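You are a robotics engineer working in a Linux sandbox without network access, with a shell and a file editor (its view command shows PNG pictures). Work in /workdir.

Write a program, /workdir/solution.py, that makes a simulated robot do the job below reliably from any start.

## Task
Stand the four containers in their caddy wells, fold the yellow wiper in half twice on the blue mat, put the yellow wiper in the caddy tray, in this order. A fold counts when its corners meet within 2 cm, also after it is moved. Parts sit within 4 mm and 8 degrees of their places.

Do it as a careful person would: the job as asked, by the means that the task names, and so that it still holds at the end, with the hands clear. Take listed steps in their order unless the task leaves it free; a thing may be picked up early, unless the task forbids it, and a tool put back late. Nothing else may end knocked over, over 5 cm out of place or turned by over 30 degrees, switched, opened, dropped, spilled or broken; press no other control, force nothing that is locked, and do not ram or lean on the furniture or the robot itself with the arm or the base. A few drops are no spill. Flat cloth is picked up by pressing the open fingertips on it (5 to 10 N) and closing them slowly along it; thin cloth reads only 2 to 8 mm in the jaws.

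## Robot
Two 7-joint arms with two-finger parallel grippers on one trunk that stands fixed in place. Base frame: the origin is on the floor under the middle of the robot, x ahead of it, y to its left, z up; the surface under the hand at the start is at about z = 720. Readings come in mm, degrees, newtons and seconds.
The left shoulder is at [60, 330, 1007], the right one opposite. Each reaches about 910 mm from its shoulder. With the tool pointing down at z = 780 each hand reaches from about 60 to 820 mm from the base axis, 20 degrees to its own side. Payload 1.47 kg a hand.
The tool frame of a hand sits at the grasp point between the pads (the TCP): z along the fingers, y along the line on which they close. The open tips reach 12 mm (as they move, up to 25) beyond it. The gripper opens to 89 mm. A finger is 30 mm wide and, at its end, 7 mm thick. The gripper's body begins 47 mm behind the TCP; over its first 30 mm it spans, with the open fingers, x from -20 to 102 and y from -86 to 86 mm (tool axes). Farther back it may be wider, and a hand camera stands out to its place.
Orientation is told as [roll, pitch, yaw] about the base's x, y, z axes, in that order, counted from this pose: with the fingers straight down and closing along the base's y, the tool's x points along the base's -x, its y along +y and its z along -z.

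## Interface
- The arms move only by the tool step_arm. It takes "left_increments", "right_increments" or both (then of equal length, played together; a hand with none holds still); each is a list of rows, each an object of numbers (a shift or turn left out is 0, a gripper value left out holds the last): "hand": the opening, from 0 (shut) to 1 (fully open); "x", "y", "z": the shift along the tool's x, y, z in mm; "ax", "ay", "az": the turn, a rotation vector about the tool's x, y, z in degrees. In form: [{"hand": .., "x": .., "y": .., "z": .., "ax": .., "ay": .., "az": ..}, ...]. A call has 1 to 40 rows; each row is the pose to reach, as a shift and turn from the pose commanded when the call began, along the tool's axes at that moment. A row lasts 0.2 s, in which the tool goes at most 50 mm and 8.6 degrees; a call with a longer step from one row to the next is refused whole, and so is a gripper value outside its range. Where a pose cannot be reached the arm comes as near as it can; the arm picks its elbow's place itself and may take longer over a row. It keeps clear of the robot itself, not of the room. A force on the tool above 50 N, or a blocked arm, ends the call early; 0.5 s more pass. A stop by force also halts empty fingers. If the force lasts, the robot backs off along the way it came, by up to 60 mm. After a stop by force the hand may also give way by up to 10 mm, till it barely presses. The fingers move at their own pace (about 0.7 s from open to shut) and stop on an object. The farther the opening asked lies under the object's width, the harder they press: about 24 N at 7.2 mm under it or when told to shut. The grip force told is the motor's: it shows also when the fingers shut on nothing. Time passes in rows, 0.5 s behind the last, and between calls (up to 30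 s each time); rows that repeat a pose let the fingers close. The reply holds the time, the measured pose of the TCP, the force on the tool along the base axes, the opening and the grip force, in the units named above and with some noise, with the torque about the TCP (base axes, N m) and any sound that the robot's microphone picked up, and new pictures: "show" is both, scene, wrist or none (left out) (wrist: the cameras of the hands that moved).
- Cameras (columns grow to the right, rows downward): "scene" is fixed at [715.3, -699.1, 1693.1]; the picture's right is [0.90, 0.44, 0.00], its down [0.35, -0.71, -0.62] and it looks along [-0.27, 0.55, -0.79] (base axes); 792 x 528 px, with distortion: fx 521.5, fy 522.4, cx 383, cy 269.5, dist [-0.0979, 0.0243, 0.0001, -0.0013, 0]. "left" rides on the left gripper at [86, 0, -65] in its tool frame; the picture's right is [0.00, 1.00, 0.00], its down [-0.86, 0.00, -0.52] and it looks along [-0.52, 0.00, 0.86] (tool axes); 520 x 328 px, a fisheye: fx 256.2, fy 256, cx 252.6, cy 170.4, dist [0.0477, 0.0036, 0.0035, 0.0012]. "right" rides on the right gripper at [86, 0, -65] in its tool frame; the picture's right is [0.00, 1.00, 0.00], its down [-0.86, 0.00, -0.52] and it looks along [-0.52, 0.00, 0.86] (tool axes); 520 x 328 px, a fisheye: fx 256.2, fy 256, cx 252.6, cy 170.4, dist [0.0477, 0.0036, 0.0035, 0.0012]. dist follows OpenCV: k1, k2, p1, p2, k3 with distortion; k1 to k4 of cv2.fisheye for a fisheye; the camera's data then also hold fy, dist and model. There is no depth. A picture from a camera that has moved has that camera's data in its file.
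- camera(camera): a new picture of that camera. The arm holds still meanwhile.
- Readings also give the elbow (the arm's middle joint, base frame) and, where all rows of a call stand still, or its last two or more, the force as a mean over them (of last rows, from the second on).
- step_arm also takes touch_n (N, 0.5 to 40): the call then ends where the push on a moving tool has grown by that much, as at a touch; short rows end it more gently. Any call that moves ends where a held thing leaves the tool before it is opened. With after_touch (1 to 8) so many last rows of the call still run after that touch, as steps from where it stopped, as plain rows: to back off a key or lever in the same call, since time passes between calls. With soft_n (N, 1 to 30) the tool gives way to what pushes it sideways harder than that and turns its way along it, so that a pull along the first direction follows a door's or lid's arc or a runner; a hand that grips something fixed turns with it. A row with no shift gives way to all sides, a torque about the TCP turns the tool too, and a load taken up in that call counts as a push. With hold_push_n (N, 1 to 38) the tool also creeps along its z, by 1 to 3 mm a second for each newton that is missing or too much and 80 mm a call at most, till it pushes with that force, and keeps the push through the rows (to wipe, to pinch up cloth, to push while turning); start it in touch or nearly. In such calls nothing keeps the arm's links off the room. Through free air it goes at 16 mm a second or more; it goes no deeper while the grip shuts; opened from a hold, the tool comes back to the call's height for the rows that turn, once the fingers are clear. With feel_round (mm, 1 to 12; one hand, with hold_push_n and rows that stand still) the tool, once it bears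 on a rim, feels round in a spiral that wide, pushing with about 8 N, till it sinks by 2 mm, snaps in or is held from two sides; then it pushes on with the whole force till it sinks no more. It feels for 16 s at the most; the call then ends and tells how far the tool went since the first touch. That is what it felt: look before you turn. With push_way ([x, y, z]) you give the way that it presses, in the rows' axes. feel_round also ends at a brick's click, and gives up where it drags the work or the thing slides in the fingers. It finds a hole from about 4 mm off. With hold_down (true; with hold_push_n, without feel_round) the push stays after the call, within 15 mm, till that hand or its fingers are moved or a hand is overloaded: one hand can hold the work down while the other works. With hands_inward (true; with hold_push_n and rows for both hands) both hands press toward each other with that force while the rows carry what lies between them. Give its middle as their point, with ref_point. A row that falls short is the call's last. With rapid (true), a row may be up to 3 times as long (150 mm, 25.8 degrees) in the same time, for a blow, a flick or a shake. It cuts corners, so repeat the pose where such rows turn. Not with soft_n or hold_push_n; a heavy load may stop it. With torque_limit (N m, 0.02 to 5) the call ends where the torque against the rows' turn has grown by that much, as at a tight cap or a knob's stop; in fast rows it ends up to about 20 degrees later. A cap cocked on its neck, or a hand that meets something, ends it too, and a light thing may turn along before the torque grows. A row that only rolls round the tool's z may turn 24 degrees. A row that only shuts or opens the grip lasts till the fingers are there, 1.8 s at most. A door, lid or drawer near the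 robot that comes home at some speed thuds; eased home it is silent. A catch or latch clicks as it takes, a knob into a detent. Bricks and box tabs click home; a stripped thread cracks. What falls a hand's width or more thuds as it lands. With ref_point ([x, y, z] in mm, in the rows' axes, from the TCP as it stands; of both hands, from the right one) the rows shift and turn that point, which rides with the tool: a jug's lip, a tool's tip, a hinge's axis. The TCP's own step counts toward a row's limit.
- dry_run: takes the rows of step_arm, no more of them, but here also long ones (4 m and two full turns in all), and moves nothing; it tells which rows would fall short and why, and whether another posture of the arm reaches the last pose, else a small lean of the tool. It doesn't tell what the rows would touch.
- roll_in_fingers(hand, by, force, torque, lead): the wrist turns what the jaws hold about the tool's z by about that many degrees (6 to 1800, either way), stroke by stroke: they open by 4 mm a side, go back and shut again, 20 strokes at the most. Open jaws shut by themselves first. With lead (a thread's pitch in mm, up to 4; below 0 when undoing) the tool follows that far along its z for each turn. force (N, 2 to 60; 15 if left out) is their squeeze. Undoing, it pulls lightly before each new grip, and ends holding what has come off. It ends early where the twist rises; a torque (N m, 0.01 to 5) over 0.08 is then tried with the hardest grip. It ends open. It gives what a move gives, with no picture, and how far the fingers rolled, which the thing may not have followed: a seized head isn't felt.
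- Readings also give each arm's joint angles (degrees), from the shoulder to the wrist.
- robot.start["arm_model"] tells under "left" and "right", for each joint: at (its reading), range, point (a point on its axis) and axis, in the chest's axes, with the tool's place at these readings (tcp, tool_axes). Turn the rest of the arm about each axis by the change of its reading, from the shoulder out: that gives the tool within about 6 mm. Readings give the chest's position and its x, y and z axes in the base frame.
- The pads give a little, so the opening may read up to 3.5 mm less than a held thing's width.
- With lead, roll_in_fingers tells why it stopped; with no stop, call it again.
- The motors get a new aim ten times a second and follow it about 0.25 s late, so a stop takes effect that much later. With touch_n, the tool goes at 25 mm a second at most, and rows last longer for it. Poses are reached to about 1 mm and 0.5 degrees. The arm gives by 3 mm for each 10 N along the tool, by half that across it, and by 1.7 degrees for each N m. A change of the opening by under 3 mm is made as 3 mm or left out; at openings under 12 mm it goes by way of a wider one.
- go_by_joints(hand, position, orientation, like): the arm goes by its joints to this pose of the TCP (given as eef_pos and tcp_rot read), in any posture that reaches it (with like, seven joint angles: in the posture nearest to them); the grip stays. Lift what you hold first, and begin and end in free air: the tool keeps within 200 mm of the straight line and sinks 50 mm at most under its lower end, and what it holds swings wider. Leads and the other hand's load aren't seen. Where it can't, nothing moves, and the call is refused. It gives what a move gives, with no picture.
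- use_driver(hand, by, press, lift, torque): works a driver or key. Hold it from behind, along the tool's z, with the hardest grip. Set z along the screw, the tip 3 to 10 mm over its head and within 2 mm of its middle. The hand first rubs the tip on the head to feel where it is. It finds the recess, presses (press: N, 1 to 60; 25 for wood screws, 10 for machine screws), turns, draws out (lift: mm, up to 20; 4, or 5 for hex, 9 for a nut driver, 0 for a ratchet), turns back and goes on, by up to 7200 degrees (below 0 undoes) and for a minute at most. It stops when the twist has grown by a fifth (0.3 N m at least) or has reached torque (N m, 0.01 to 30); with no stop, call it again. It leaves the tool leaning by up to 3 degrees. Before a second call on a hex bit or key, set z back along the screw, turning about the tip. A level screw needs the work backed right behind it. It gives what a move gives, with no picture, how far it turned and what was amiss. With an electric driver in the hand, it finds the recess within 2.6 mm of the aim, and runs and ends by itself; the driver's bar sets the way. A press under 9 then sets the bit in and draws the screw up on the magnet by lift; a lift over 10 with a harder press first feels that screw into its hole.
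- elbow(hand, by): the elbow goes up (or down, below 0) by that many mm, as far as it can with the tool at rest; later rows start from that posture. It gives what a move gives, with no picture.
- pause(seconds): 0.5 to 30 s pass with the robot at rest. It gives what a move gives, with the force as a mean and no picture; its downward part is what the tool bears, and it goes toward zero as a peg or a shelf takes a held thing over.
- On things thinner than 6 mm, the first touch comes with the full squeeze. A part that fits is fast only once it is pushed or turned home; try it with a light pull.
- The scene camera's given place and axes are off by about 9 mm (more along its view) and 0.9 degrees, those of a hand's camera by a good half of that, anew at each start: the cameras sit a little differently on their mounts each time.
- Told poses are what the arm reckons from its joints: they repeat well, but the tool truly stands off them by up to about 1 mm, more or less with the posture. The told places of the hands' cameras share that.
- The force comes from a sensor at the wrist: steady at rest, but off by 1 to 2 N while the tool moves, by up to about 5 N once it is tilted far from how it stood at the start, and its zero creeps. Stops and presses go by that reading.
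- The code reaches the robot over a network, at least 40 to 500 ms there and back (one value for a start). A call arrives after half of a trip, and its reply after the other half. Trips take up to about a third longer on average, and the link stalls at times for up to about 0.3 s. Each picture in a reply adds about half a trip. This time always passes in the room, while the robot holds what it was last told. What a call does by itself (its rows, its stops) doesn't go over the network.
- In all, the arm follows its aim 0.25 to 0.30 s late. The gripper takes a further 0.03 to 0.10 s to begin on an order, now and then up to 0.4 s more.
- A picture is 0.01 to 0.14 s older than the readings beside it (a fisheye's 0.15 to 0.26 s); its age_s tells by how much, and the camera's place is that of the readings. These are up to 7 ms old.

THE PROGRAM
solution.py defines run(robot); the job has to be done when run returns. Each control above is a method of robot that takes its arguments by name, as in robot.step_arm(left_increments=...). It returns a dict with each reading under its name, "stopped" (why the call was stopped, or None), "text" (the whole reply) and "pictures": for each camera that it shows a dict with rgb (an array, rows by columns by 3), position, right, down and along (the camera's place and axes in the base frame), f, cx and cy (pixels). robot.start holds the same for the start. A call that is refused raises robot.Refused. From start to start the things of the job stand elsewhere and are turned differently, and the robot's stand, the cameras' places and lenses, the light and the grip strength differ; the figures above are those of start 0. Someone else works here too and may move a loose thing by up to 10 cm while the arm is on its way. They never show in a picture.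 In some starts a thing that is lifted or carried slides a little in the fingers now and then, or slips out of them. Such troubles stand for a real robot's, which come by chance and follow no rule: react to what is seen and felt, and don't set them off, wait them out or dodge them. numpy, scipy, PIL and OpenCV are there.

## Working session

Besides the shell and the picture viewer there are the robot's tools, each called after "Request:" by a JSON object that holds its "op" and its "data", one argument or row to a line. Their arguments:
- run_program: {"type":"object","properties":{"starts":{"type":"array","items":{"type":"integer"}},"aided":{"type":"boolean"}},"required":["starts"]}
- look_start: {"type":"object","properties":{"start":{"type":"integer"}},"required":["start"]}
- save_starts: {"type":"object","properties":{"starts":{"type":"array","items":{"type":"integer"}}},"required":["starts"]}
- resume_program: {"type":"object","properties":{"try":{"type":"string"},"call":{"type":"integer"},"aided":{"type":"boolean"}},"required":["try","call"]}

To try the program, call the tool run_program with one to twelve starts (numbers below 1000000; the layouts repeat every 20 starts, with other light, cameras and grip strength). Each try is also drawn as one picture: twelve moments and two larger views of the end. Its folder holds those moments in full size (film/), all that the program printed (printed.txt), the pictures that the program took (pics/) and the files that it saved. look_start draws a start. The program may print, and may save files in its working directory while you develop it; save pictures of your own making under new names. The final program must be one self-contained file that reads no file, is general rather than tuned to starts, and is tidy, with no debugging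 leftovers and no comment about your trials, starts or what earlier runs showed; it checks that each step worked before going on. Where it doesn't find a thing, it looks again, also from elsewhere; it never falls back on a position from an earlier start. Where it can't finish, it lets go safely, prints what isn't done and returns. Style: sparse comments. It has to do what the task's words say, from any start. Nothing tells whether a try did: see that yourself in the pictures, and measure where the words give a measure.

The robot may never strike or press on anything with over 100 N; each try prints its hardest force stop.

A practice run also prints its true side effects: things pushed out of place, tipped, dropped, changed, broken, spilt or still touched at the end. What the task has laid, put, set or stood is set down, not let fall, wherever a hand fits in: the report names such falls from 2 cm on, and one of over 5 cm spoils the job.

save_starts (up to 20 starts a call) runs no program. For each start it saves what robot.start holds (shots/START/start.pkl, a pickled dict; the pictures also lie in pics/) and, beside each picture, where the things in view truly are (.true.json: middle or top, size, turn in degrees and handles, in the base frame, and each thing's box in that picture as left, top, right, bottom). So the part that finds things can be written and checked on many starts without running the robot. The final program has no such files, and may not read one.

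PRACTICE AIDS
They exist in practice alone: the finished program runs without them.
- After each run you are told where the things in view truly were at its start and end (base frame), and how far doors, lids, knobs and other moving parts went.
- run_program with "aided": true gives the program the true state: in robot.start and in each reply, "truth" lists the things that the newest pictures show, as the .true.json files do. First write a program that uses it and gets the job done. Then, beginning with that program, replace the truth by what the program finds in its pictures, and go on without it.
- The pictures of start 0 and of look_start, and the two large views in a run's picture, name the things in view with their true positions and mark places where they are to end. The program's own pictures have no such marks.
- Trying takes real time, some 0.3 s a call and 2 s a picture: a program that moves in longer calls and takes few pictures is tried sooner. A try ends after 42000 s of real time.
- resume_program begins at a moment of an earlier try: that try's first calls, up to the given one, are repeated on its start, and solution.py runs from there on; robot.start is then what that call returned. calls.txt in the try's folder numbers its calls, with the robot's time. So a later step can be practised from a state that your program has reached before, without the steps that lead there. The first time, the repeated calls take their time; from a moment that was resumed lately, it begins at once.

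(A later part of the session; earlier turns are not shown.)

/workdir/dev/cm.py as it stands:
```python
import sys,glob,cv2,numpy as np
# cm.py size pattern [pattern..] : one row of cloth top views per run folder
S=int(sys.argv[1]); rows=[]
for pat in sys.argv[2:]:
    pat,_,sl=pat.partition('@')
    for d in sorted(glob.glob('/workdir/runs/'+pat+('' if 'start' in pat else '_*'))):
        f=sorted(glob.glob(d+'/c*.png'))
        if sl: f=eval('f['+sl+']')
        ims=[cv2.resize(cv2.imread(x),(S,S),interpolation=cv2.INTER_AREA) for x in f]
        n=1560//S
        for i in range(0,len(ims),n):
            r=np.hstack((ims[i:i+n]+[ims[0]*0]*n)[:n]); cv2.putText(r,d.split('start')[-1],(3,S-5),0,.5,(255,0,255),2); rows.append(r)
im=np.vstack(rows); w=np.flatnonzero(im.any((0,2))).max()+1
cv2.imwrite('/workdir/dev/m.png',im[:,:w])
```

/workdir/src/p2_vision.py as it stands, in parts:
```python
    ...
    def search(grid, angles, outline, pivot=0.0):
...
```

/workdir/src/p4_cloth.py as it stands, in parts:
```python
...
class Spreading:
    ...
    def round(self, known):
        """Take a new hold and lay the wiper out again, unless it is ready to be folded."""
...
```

View /workdir/dev/m.png

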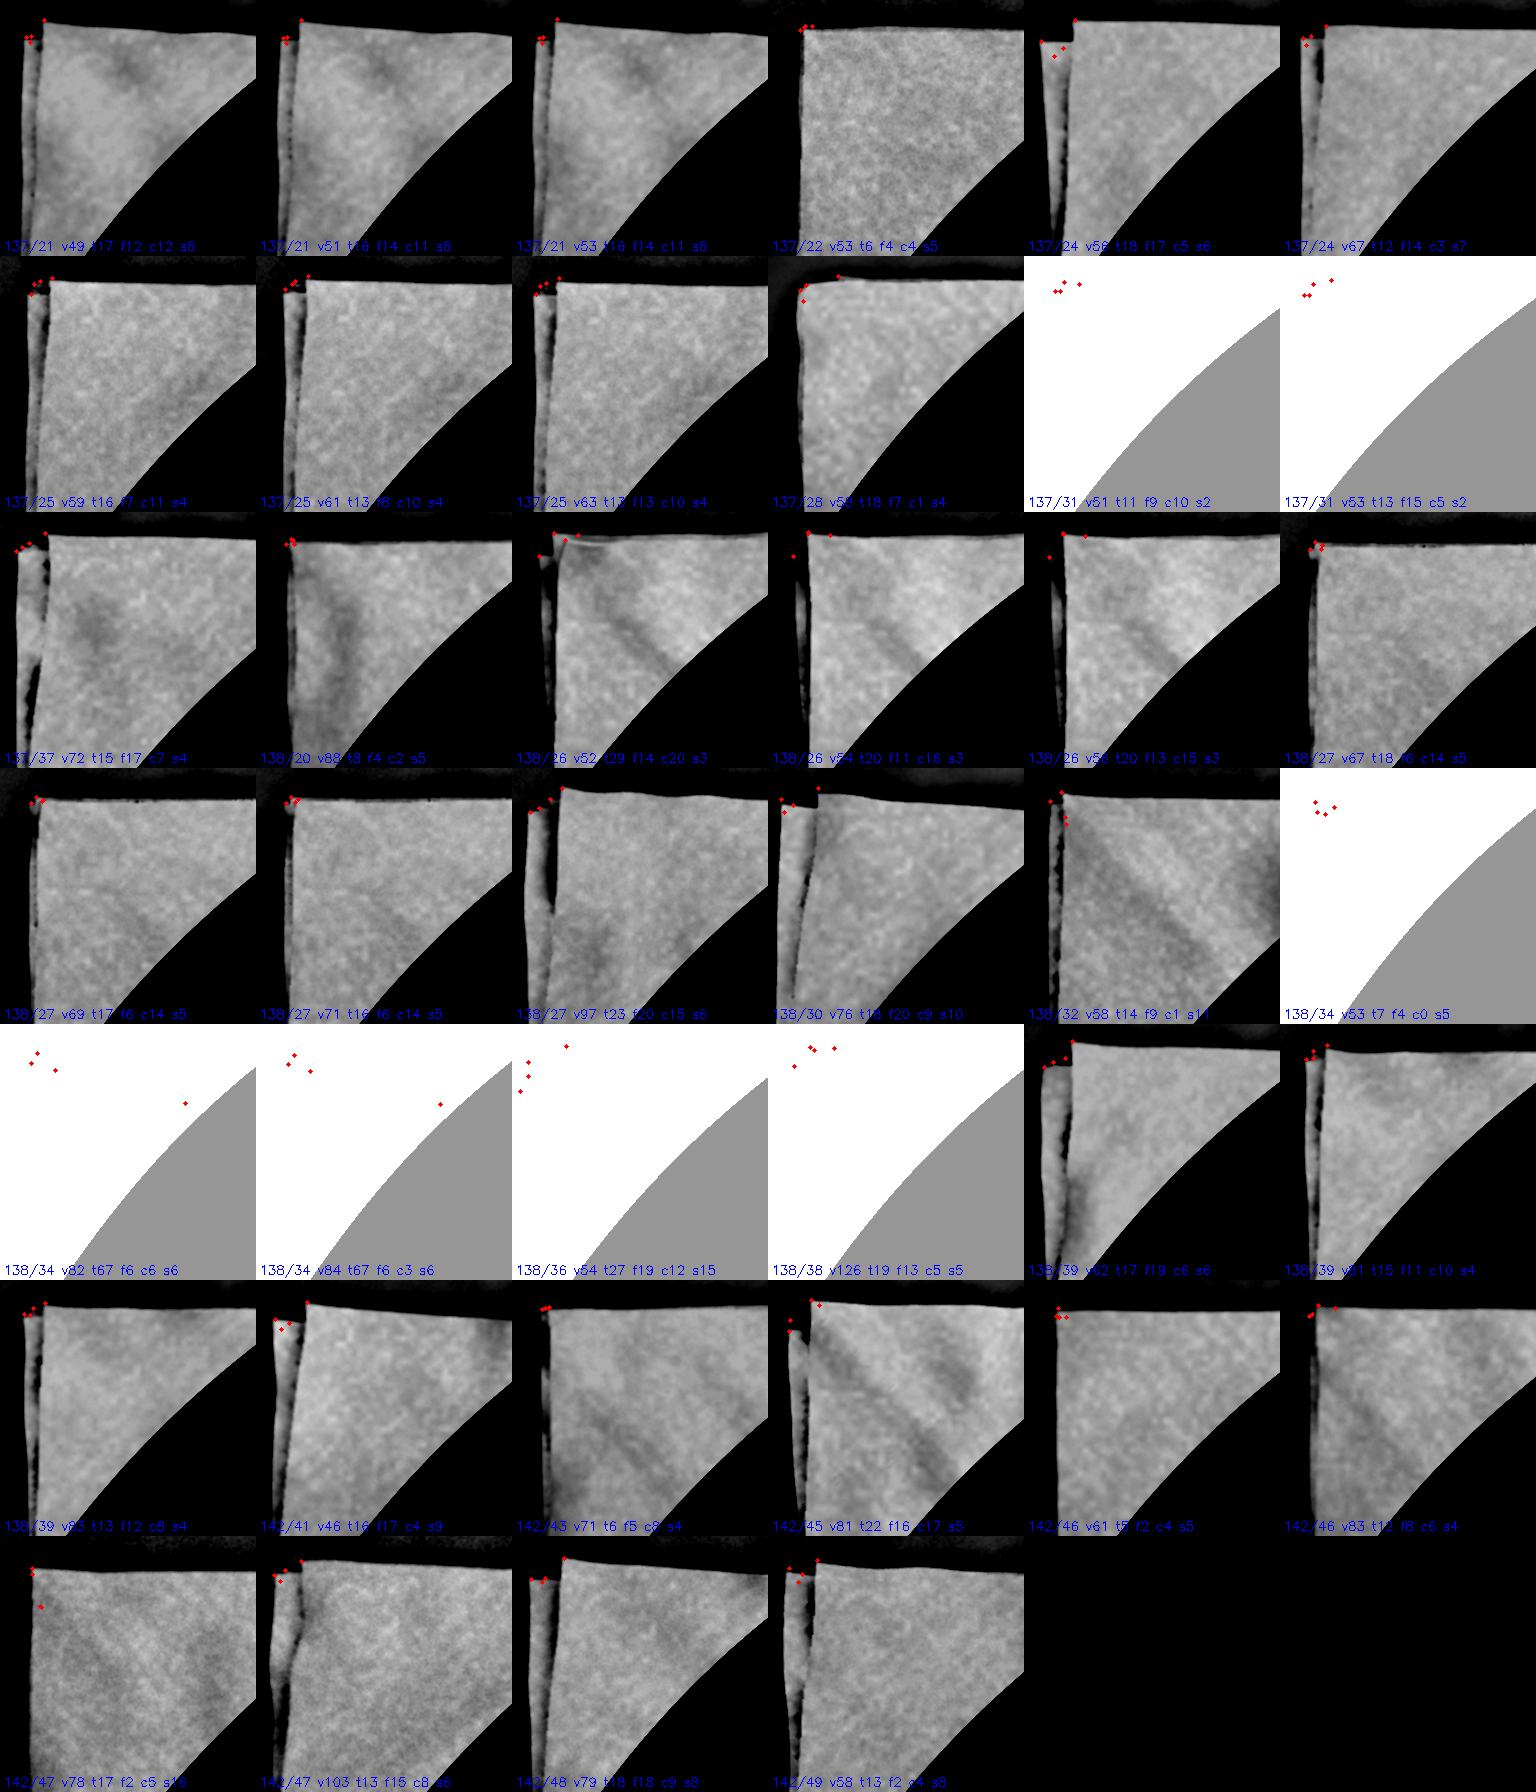

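```bash
cd /workdir; for s in 48 51 45 46 47; do echo == $s; grep -E "T hang|hand_over|stretch|HOLD|FLAT" runs/142_start$s/log.txt | grep -A2 -B1 -E "stretch 2[1-5]" | grep -v "^--" | cut -c1-150; done; ls runs/142_start48/pics | sed -n 95,135p | tr '\n' ' '
```

```text
== 48
  HOLD left [325.2  89.5] -174.50 1.35 depth 18.00 true (2, [2.0, 162.0])
  stretch 251.48 2.85 -0.60
  T hang [[389,2,813],[392,-15,1037],[383,270,1050],[406,251,791]] d [225,285,261,251,358,363] 0.17
  T v73 hand_over [[353,-62,721],[538,-44,737],[539,224,760],[338,231,721]] d [187,269,205,293,343,340] 0.75
  HOLD right [350.4 221.5] -171.92 1.39 depth 18.00 true (0, [2.0, 97.0])
  stretch 243.39 2.75 -0.55
  T hang [[391,4,1054],[375,266,999],[350,229,809],[427,7,796]] d [268,195,235,261,335,333] 0.14
  T v84 hand_over [[548,100,761],[518,354,729],[338,309,729],[328,99,721]] d [258,186,210,224,298,318] 0.67
  HOLD left [305.3  57.7] -167.13 1.36 depth 18.00 true (3, [3.0, 209.0])
  stretch 243.26 0.40 -0.60
  T hang [[392,4,1054],[402,122,828],[417,256,775],[382,266,1046]] d [255,145,273,262,377,262] 0.13
  T v86 hand_over [[563,-36,762],[362,78,721],[327,222,725],[540,215,756]] d [235,148,215,252,352,227] 0.63
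  HOLD right [317.5 299.9] 159.32 1.29 depth 18.00 true (2, [3.0, 150.0])
  stretch 243.25 0.50 -0.85
  T hang [[488,250,862],[414,10,800],[381,-10,1048],[393,271,1045]] d [259,251,281,207,337,359] 0.15
  T v88 hand_over [[473,346,721],[339,117,721],[539,90,760],[538,345,723]] d [265,206,258,65,267,303] 0.59
  HOLD left [311.1  56.5] -166.92 1.33 depth 18.00 true (1, [0.0, 252.0])
  stretch 246.60 0.80 -0.80
  T hang [[410,219,767],[381,268,1041],[393,-13,1049],[418,126,866]] d [280,281,231,136,366,228] 0.13
  T v90 hand_over [[304,196,732],[539,220,751],[532,-48,727],[375,108,722]] d [237,269,221,114,334,201] 0.60
  HOLD right [306.4 302.5] 161.55 1.31 depth 18.00 true (0, [3.0, 116.0])
  stretch 252.63 2.55 -0.75
  T hang [[391,-2,1054],[392,272,1046],[453,151,936],[435,40,796]] d [274,175,180,265,203,344] 0.12
  T v92 hand_over [[549,101,763],[539,335,751],[451,258,721],[335,139,721]] d [235,121,166,221,190,284] 0.54
  HOLD left [376.5 136.4] 169.91 1.22 depth 44.00 true (2, [2.0, 9.0])
  stretch 225.13 1.40 -1.20
  T hang [[361,278,1041],[391,10,1055],[358,275,1031],[402,274,803]] d [270,268,232,242,11,365] 0.21
  T v97 hand_over [[517,227,756],[557,-45,738],[513,224,744],[344,221,726]] d [276,273,170,176,13,341] 0.32
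  HOLD right [350.5 209. ] -151.71 0.51 depth 18.00 true (3, [5.0, 61.0])
  stretch 218.93 2.60 -1.20
  T hang [[392,288,1038],[426,22,999],[399,281,1024],[389,19,1055]] d [271,262,264,270,17,67] 0.21
  T v100 hand_over [[529,361,722],[591,100,722],[510,348,724],[547,104,763]] d [268,261,250,261,23,60] 0.24
  HOLD left [510.8 185.4] 86.13 0.51 depth 18.00 true (0, [13.0, 27.0])
  stretch 227.97 -0.20 -1.15
  T hang [[385,273,1030],[427,77,910],[385,257,1012],[392,16,1056]] d [234,211,245,258,24,162] 0.18
  T v102 hand_over [[542,219,742],[418,58,732],[541,206,724],[585,-40,753]] d [203,193,252,263,22,195] 0.20
== 51
  HOLD left [380.7  67.4] 148.29 1.34 depth 26.00 true (3, [3.0, 187.0])
  stretch 224.26 3.20 -0.00
  T hang [[386,169,817],[386,-33,807],[392,-62,1041],[378,210,1027]] d [202,236,273,214,322,328] 0.17
  T v53 hand_over [[372,203,722],[334,-89,721],[537,-104,726],[536,160,738]] d [294,204,264,170,349,321] 0.71
  HOLD left [375.8  85.4] 171.52 1.23 depth 26.00 true (3, [2.0, 17.0])
  stretch 231.77 1.25 -0.25
  T hang [[394,-62,1024],[390,200,1044],[400,213,779],[357,-39,805]] d [263,266,257,223,368,340] 0.13
  T v66 hand_over [[548,-118,737],[547,144,752],[325,195,724],[317,-97,735]] d [262,229,292,232,385,334] 0.82
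  HOLD left [319.4  -2.4] -164.47 1.31 depth 26.00 true (1, [2.0, 151.0])
  stretch 230.61 1.10 -0.15
  T hang [[393,-65,1029],[379,214,1041],[441,194,794],[412,66,859]] d [280,255,146,215,353,237] 0.17
  T v78 hand_over [[524,-104,721],[539,159,752],[335,153,723],[412,62,721]] d [265,206,119,200,319,163] 0.51
  HOLD right [318.7 217.2] 170.11 1.35 depth 26.00 true (2, [2.0, 118.0])
  stretch 232.93 1.35 -0.05
  T hang [[472,59,871],[393,221,1038],[377,-60,1023],[397,2,804]] d [246,282,228,116,215,321] 0.17
  T v80 hand_over [[367,149,722],[523,289,749],[534,28,737],[345,62,721]] d [211,262,193,90,207,290] 0.49
  HOLD left [327.5  27.5] 177.17 1.11 depth 26.00 true (3, [1.0, 101.0])
  stretch 235.00 3.20 -0.10
  T hang [[407,208,792],[414,92,854],[392,-63,1027],[384,213,1048]] d [132,233,277,257,359,231] 0.13
  T v82 hand_over [[342,175,722],[400,51,721],[512,-55,727],[543,158,759]] d [137,154,218,205,286,183] 0.56
  HOLD right [319.2 238. ] 165.41 1.34 depth 26.00 true (0, [3.0, 140.0])
  stretch 221.27 1.20 -0.35
  T hang [[374,-53,1028],[421,-15,812],[458,212,882],[393,214,1040]] d [224,240,171,268,314,324] 0.16
  T v84 hand_over [[531,32,740],[343,73,721],[394,261,725],[544,289,740]] d [193,195,153,257,267,296] 0.50
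  HOLD right [380.9 164.9] 150.86 1.05 depth 26.00 true (0, [72.0, 83.0])
  stretch 221.54 2.70 -0.05
  T hang [[416,-22,942],[397,229,1034],[407,85,841],[414,-54,938]] d [268,241,170,32,147,299] 0.15
  T v88 hand_over [[499,103,722],[540,141,733],[454,213,721],[509,8,731]] d [57,113,212,96,119,137] 0.29
== 45
  HOLD right [355.2 242.2] 156.77 1.21 depth 26.00 true (0, [2.0, 240.0])
  stretch 229.70 2.90 0.35
  T hang [[397,-58,1031],[462,-37,799],[434,124,849],[418,215,1036]] d [242,171,209,274,260,349] 0.14
  T v52 hand_over [[582,31,745],[394,60,721],[427,224,721],[585,290,725]] d [192,167,171,260,249,299] 0.57
  HOLD left [380.6 -21.7] -162.95 1.35 depth 26.00 true (1, [2.0, 175.0])
  stretch 232.32 1.10 0.10
  T hang [[418,-64,1028],[404,215,1022],[366,138,791],[458,88,870]] d [279,246,131,223,316,205] 0.16
  T v54 hand_over [[602,-100,725],[587,160,736],[414,143,724],[431,32,721]] d [261,174,112,216,307,202] 0.45
  HOLD right [426.  183.2] -179.61 1.26 depth 26.00 true (0, [2.0, 93.0])
  stretch 216.16 1.35 0.20
  T hang [[407,-47,1052],[418,210,1021],[393,173,855],[472,-20,808]] d [259,172,214,254,296,318] 0.16
  T v58 hand_over [[590,39,762],[592,285,721],[449,321,726],[390,41,727]] d [249,148,286,203,317,317] 0.63
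  HOLD right [399.7 209.9] 178.09 1.29 depth 26.00 true (3, [3.0, 107.0])
  stretch 212.38 2.40 0.20
  T hang [[424,231,1025],[398,150,839],[414,2,771],[407,-38,1028]] d [205,164,260,270,342,267] 0.15
  T v63 hand_over [[578,293,739],[422,223,728],[353,80,728],[589,42,739]] d [171,159,239,251,310,247] 0.63
  HOLD left [359.4 -41.8] -162.31 1.32 depth 26.00 true (2, [4.0, 163.0])
  stretch 222.86 2.05 0.00
  T hang [[441,71,822],[453,199,800],[403,217,1042],[417,-50,1028]] d [130,248,268,240,267,340] 0.12
  T v65 hand_over [[401,-4,721],[386,147,722],[586,163,754],[585,-84,741]] d [152,203,247,202,251,305] 0.59
  HOLD right [362.8 178.1] 172.80 1.25 depth 26.00 true (1, [3.0, 160.0])
  stretch 253.10 3.75 0.05
  T hang [[406,-20,787],[390,-60,1029],[418,234,1044],[464,200,911]] d [246,296,145,259,362,295] 0.17
  T v67 hand_over [[366,57,721],[574,37,738],[582,307,723],[481,306,742]] d [210,271,103,275,330,285] 0.62
  HOLD right [406.3 128.4] 167.36 0.72 depth 26.00 true (1, [107.0, 117.0])
  stretch 226.93 1.30 -0.05
  T hang [[406,230,1037],[445,-17,1043],[384,-56,883],[452,143,810]] d [250,176,223,247,326,283] 0.18
  T v70 hand_over [[593,310,724],[629,69,749],[518,-54,721],[381,204,722]] d [245,168,292,237,372,284] 0.61
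  HOLD right [355.3 225.9] 155.70 1.11 depth 26.00 true (2, [4.0, 123.0])
  stretch 232.41 1.70 -0.15
  T hang [[375,194,788],[406,224,1022],[403,-58,1046],[462,-70,804]] d [238,283,249,278,362,370] 0.15
  T v75 hand_over [[369,304,726],[601,305,746],[586,34,759],[396,11,723]] d [233,272,195,294,348,359] 0.79
== 46
  HOLD right [340.7 126. ] -157.06 0.99 depth 18.00 true (1, [5.0, 62.0])
  stretch 256.07 1.10 0.05
  T hang [[314,187,1011],[384,-72,1035],[412,-36,959],[344,213,1043]] d [269,89,271,51,249,288] 0.28
  T v54 hand_over [[436,278,721],[539,30,747],[458,91,721],[473,280,723]] d [270,105,190,37,188,260] 0.37
  HOLD left [436.6 104.6] 159.50 1.34 depth 18.00 true (0, [2.0, 37.0])
  stretch 241.23 3.15 0.00
  T hang [[380,219,1045],[392,-66,1033],[419,-39,759],[441,240,800]] d [286,277,283,253,387,388] 0.11
  T v56 hand_over [[536,166,757],[538,-111,725],[301,-89,721],[346,206,721]] d [279,238,298,197,349,371] 0.83
  HOLD right [374.3 106.9] -170.79 1.27 depth 18.00 true (2, [1.0, 69.0])
  stretch 244.62 6.55 0.20
  T hang [[353,196,796],[447,-54,803],[379,-56,1049],[392,220,1041]] d [267,255,276,249,358,367] 0.14
  T v73 hand_over [[330,257,735],[344,21,721],[538,36,757],[582,288,749]] d [237,198,256,254,304,359] 0.73
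  HOLD left [305.5  -7.5] -163.58 1.30 depth 18.00 true (1, [3.0, 234.0])
  stretch 247.44 2.90 0.15
  T hang [[421,188,775],[380,220,1043],[392,-63,1048],[404,75,847]] d [273,283,244,135,372,245] 0.14
  T v75 hand_over [[323,160,721],[539,170,754],[529,-93,724],[393,45,727]] d [219,265,194,135,326,194] 0.59
  HOLD right [317.5 249.9] 162.96 1.29 depth 18.00 true (0, [1.0, 146.0])
  stretch 242.33 1.15 0.20
  T hang [[382,-54,1027],[393,221,1042],[387,227,834],[405,-32,790]] d [276,208,263,239,341,357] 0.17
  T v77 hand_over [[539,42,739],[520,305,734],[392,361,721],[327,74,721]] d [264,140,294,215,352,301] 0.69
== 47
  HOLD right [431.4  94.6] -118.59 0.47 depth 26.00 true (2, [5.0, 147.0])
  stretch 253.26 2.25 0.25
  T hang [[428,244,977],[428,147,911],[423,-62,1044],[404,112,900]] d [117,248,227,155,313,44] 0.16
  T v62 hand_over [[573,359,722],[472,254,721],[607,41,756],[454,236,721]] d [146,255,250,171,322,25] 0.36
  HOLD left [429.7  77.9] 170.51 1.35 depth 44.00 true (0, [1.0, 44.0])
  stretch 220.11 2.25 -0.15
  T hang [[382,215,1037],[418,-53,1041],[402,185,1018],[430,229,821]] d [270,240,204,222,41,358] 0.17
  T v67 hand_over [[566,165,748],[612,-102,728],[581,133,735],[422,192,721]] d [272,237,170,149,38,350] 0.37
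  HOLD right [539.6  64.3] -48.76 0.70 depth 26.00 true (3, [74.0, 100.0])
  stretch 239.66 2.40 -0.00
  T hang [[379,-35,873],[377,-8,1000],[426,244,1041],[434,-32,949]] d [130,260,291,94,329,80] 0.19
  T v87 hand_over [[465,-36,734],[548,82,722],[619,319,721],[543,52,721]] d [145,247,278,118,387,30] 0.30
  HOLD right [438.4 123.7] -173.22 0.68 depth 26.00 true (1, [3.0, 26.0])
  stretch 224.04 2.20 0.15
  T hang [[410,227,1027],[411,197,848],[412,-10,775],[410,-39,1026]] d [181,219,253,266,346,296] 0.12
  T v93 hand_over [[606,308,727],[418,282,726],[361,49,723],[592,45,736]] d [190,240,231,264,357,294] 0.63
  HOLD left [358.3   1.8] -165.68 1.31 depth 26.00 true (2, [2.0, 247.0])
  stretch 250.17 2.10 -0.30
  T hang [[465,81,862],[455,173,790],[396,227,1026],[418,-55,1026]] d [117,249,283,218,230,330] 0.17
  T v95 hand_over [[452,28,724],[374,114,721],[579,180,738],[595,-91,724]] d [116,216,272,186,199,301] 0.57
  HOLD right [372.8 182.6] 173.72 1.34 depth 26.00 true (1, [2.0, 119.0])
  stretch 230.82 1.70 0.05
  T hang [[397,-24,771],[401,-55,1036],[416,225,1024],[419,215,854]] d [267,281,170,254,355,326] 0.15
  T v97 hand_over [[348,30,724],[583,34,746],[562,294,728],[432,309,732]] d [236,261,131,291,340,314] 0.70
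174_right.json 174_right.png 184_left.json 184_left.png 186_left.json 186_left.png 191_left.json 191_left.png 193_left.json 193_left.png 196_left.json 196_left.png 204_right.json 204_right.png 206_right.json 206_right.png 210_right.json 210_right.png 213_right.json 213_right.png 222_left.json 222_left.png 224_left.json 224_left.png 227_right.json 227_right.png 229_right.json 229_right.png 234_right.json 234_right.png 236_right.json 236_right.png 245_left.json 245_left.png 247_left.json 247_left.png 250_right.json 250_right.png 253_right.json 253_right.png 257_right.json 
```

```bash
cd /workdir; grep -l "rapid" -r dev src runs/*/solution.py 2>/dev/null | head -20; grep -l rapid runs/*/calls.txt | head -20; ls dev; ls runs/142_start48 | grep -v "pkl\|png"; ls runs/142_start48/pics | grep scene | tr '\n' ' '; ls dev/*.md dev/*.txt 2>/dev/null
```

```text
dev/m4.py
runs/024_start5/solution.py
runs/108_start4/solution.py
L.py
cm.py
cu.py
dbg.py
e1.py
e10.py
e11.py
e12.py
e13.py
e14.py
e2.py
e3.py
e4.py
e5.py
e6.py
e7.py
e8.py
e9.py
edit.py
edit116.py
edit127.py
edit130.py
edit138.py
edit139.py
edit139b.py
edit139c.py
edit139d.py
geo.py
hs.py
jw.py
lib0.py
m.png
m1.png
m1.py
m2.png
m2.py
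m3.py
m4.py
m5.py
m6.py
m7.py
m8.py
m9.py
mock.py
mont.py
moved.py
p4_old.py
p4_v2.py
pick.py
pm.py
s1.py
sheet.py
sheet_left_0.png
sheet_left_10.png
sheet_right_0.png
sheet_right_10.png
sheet_scene_0.png
sheet_scene_12.png
sheet_scene_16.png
sheet_scene_4.png
sheet_scene_8.png
sm.py
src_112
src_115
src_116
src_123
src_127
src_137
src_138
sum.py
t1.py
t10.py
t11.py
t12.py
t13.py
t14.py
t15.py
t16.py
t17.py
t18.py
t19.py
t2.py
t20.py
t21.py
t22.py
t23.py
t24.py
t3.py
t4.py
t5.py
t6.py
t7.py
t8.py
t9.py
t_sag.py
tf.py
tips.pkl
tp.py
tr.py
vb.py
vf.py
vm.py
vz.py
x1.py
x2.py
zm.py
calls.txt
film
log.txt
pics
printed.txt
solution.py
000_scene.json 000_scene.png 283_scene.json 283_scene.png 311_scene.json 311_scene.png 333_scene.json 333_scene.png 357_scene.json 357_scene.png 373_scene.json 373_scene.png 423_scene.json 423_scene.png 447_scene.json 447_scene.png 471_scene.json 471_scene.png 496_scene.json 496_scene.png 521_scene.json 521_scene.png 546_scene.json 546_scene.png 571_scene.json 571_scene.png 598_scene.json 598_scene.png 625_scene.json 625_scene.png 655_scene.json 655_scene.png 674_scene.json 674_scene.png 693_scene.json 693_scene.png 721_scene.json 721_scene.png 751_scene.json 751_scene.png 791_scene.json 791_scene.png 
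```

```bash
cd /workdir; cat dev/m4.py; cut -c1-170 runs/108_start4/log.txt | head -30; python3 - <<'E'
import cv2,numpy as np
ims=[]
for n in (333,423,447,471,496,521,546,571,598,625,655,674):
    im=cv2.imread('/workdir/runs/142_start48/pics/%d_scene.png'%n)[60:280,320:540]
    im=cv2.resize(im,None,fx=1.75,fy=1.75,interpolation=cv2.INTER_CUBIC); cv2.putText(im,str(n),(3,14),0,.5,(0,0,255),1); ims.append(im)
cv2.imwrite('/workdir/dev/m.png',np.vstack([np.hstack(ims[i:i+4]) for i in (0,4,8)]))
E
```

```text
def run(robot):
    b = load_bench(robot, "/workdir/runs/022_start4/bench.pkl")
    w = Wiper(b); arms = b.arms
    peek("start")
    for s in (1, 3, 8, 20):
        robot.pause(seconds=s); peek("pause %d" % s)
    for k in range(2):
        rows = [{"z": z} for z in (-50., -100., -20., 0., -100., -20., 0., -100., 0., 0.)]
        arms.send({h: rows for h in HANDS}, rapid=True); robot.pause(seconds=1); peek("shake")
    p = w.pair()
    back = p._replace(x=w.near_edge - 45, lean=-22, splay=10)
    w.sweep([p, back, back._replace(height=120)]); peek("low")
    w.sweep([back._replace(height=120), shifted(back, 110, height=150), shifted(back, 180, height=312)]); peek("wiped")
  T start [[392,241,1029],[392,-40,1028],[413,-28,767],[431,259,791]] d [281,262,289,242,376,384] 0.13
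  T pause 1 [[392,241,1029],[392,-40,1028],[416,-28,767],[432,259,791]] d [281,262,288,242,376,384] 0.13
  T pause 3 [[392,241,1029],[392,-40,1028],[416,-29,767],[432,259,791]] d [281,262,289,242,377,384] 0.13
  T pause 8 [[392,241,1029],[392,-40,1028],[416,-29,767],[432,259,791]] d [281,262,289,242,377,384] 0.13
  T pause 20 [[392,241,1029],[392,-40,1028],[416,-29,767],[432,259,791]] d [281,262,289,242,377,384] 0.13
  T shake [[392,241,1029],[393,-40,1028],[415,-28,766],[430,260,791]] d [281,263,289,242,377,384] 0.14
  T shake [[392,241,1029],[393,-40,1028],[412,-28,766],[429,260,790]] d [281,263,289,243,377,385] 0.14
  T low [[222,240,842],[223,-41,839],[226,-30,573],[243,256,595]] d [281,266,287,248,381,385] 0.13
  T wiped [[402,241,1035],[403,-41,1033],[384,-23,767],[396,248,784]] d [282,267,272,251,377,382] 0.14
```

View /workdir/dev/m.png

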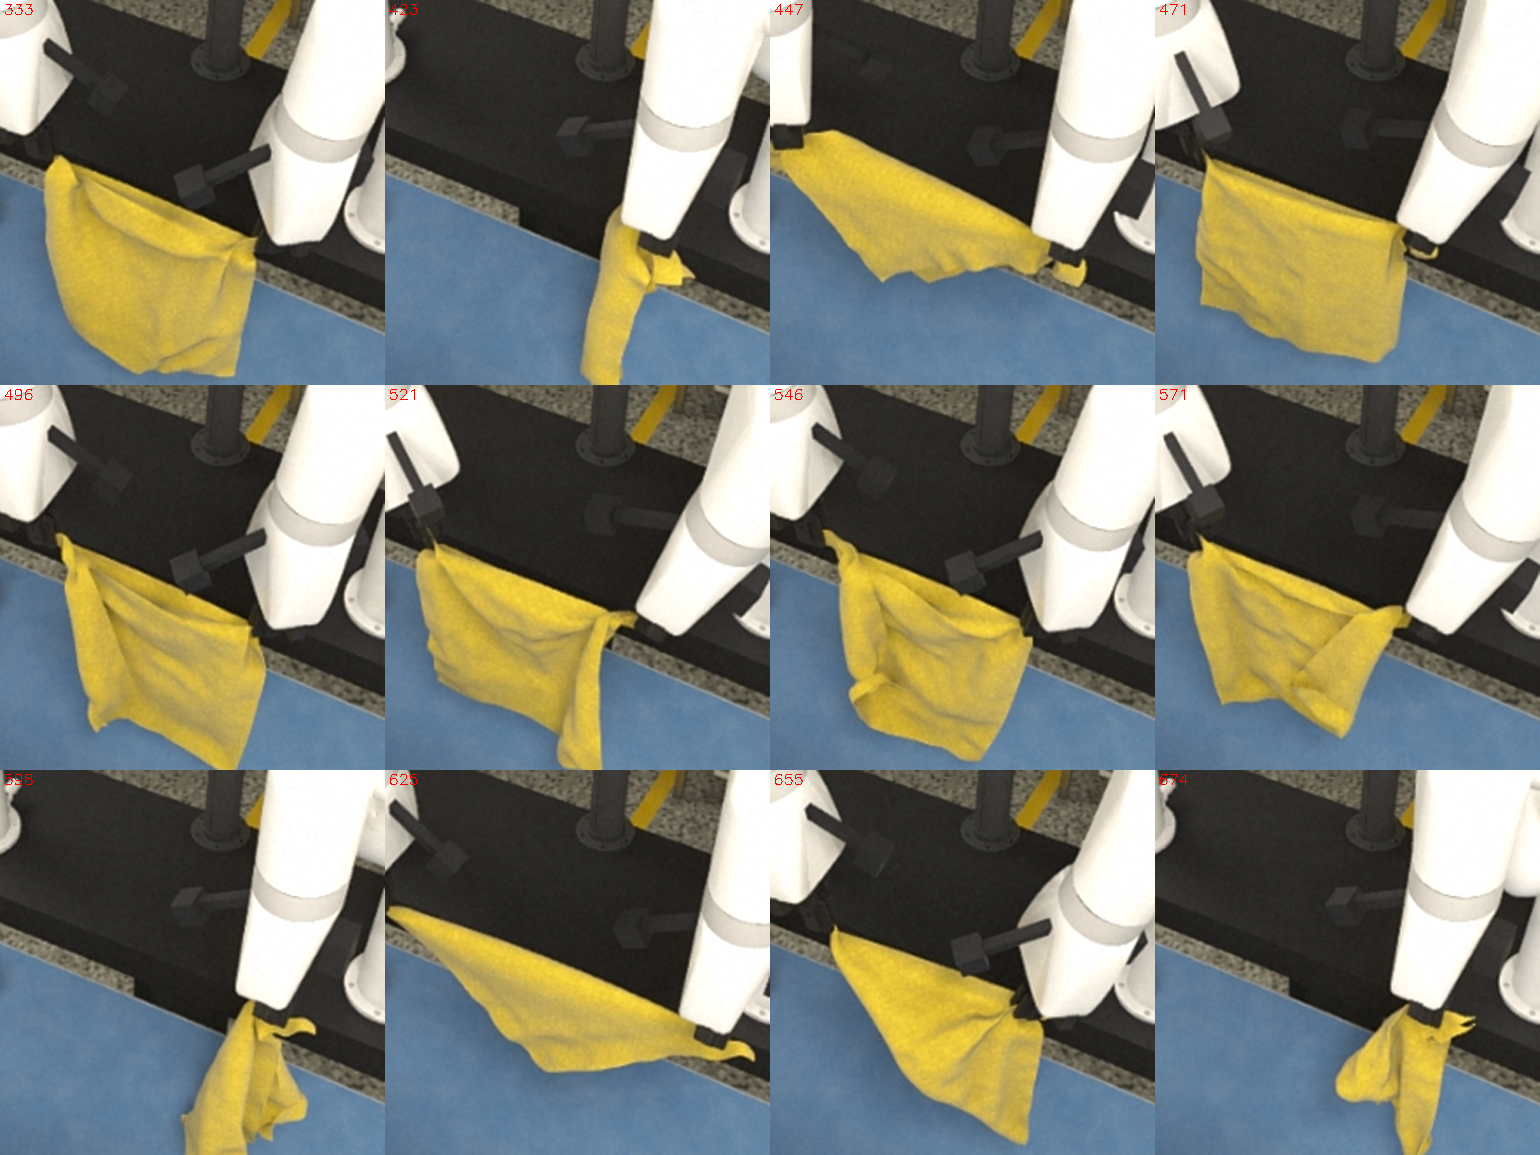

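```bash
cd /workdir; cat > dev/t25.py <<'E'
import glob,re,sys
rows=[]
for d in sorted(glob.glob('/workdir/runs/%s_start*'%sys.argv[1])):
    far=None
    for l in open(d+'/log.txt'):
        w=l.split()
        if not w: continue
        if w[0]=='T' and w[1][0]=='v': v=w[1]
        if w[0]=='far': far=float(w[1]); bel=float(re.findall(r'[\d.]+',l.split(':')[1].replace('float64',''))[0]); ws=[]
        if w[0]=='HOLD': h=re.search(r'(\S+) depth (\S+) true (.*)',l).groups()
        if w[0]=='stretch' and far: rows.append((far,float(w[1]),round(bel,2),h,d[-2:],v)); far=None
for r in sorted(rows): 
    if r[0]>270 or r[1]>300: print(r)
E
python3 dev/t25.py 142; python3 dev/cm.py 195 142_start40 142_start44 142_start43@:22
```

```text
Traceback (most recent call last):
  File "/workdir/dev/t25.py", line 9, in <module>
    if w[0]=='far': far=float(w[1]); bel=float(re.findall(r'[\d.]+',l.split(':')[1].replace('float64',''))[0]); ws=[]
                                         ~~~~~^^^^^^^^^^^^^^^^^^^^^^^^^^^^^^^^^^^^^^^^^^^^^^^^^^^^^^^^^^^^^^^^
ValueError: could not convert string to float: '.'
```

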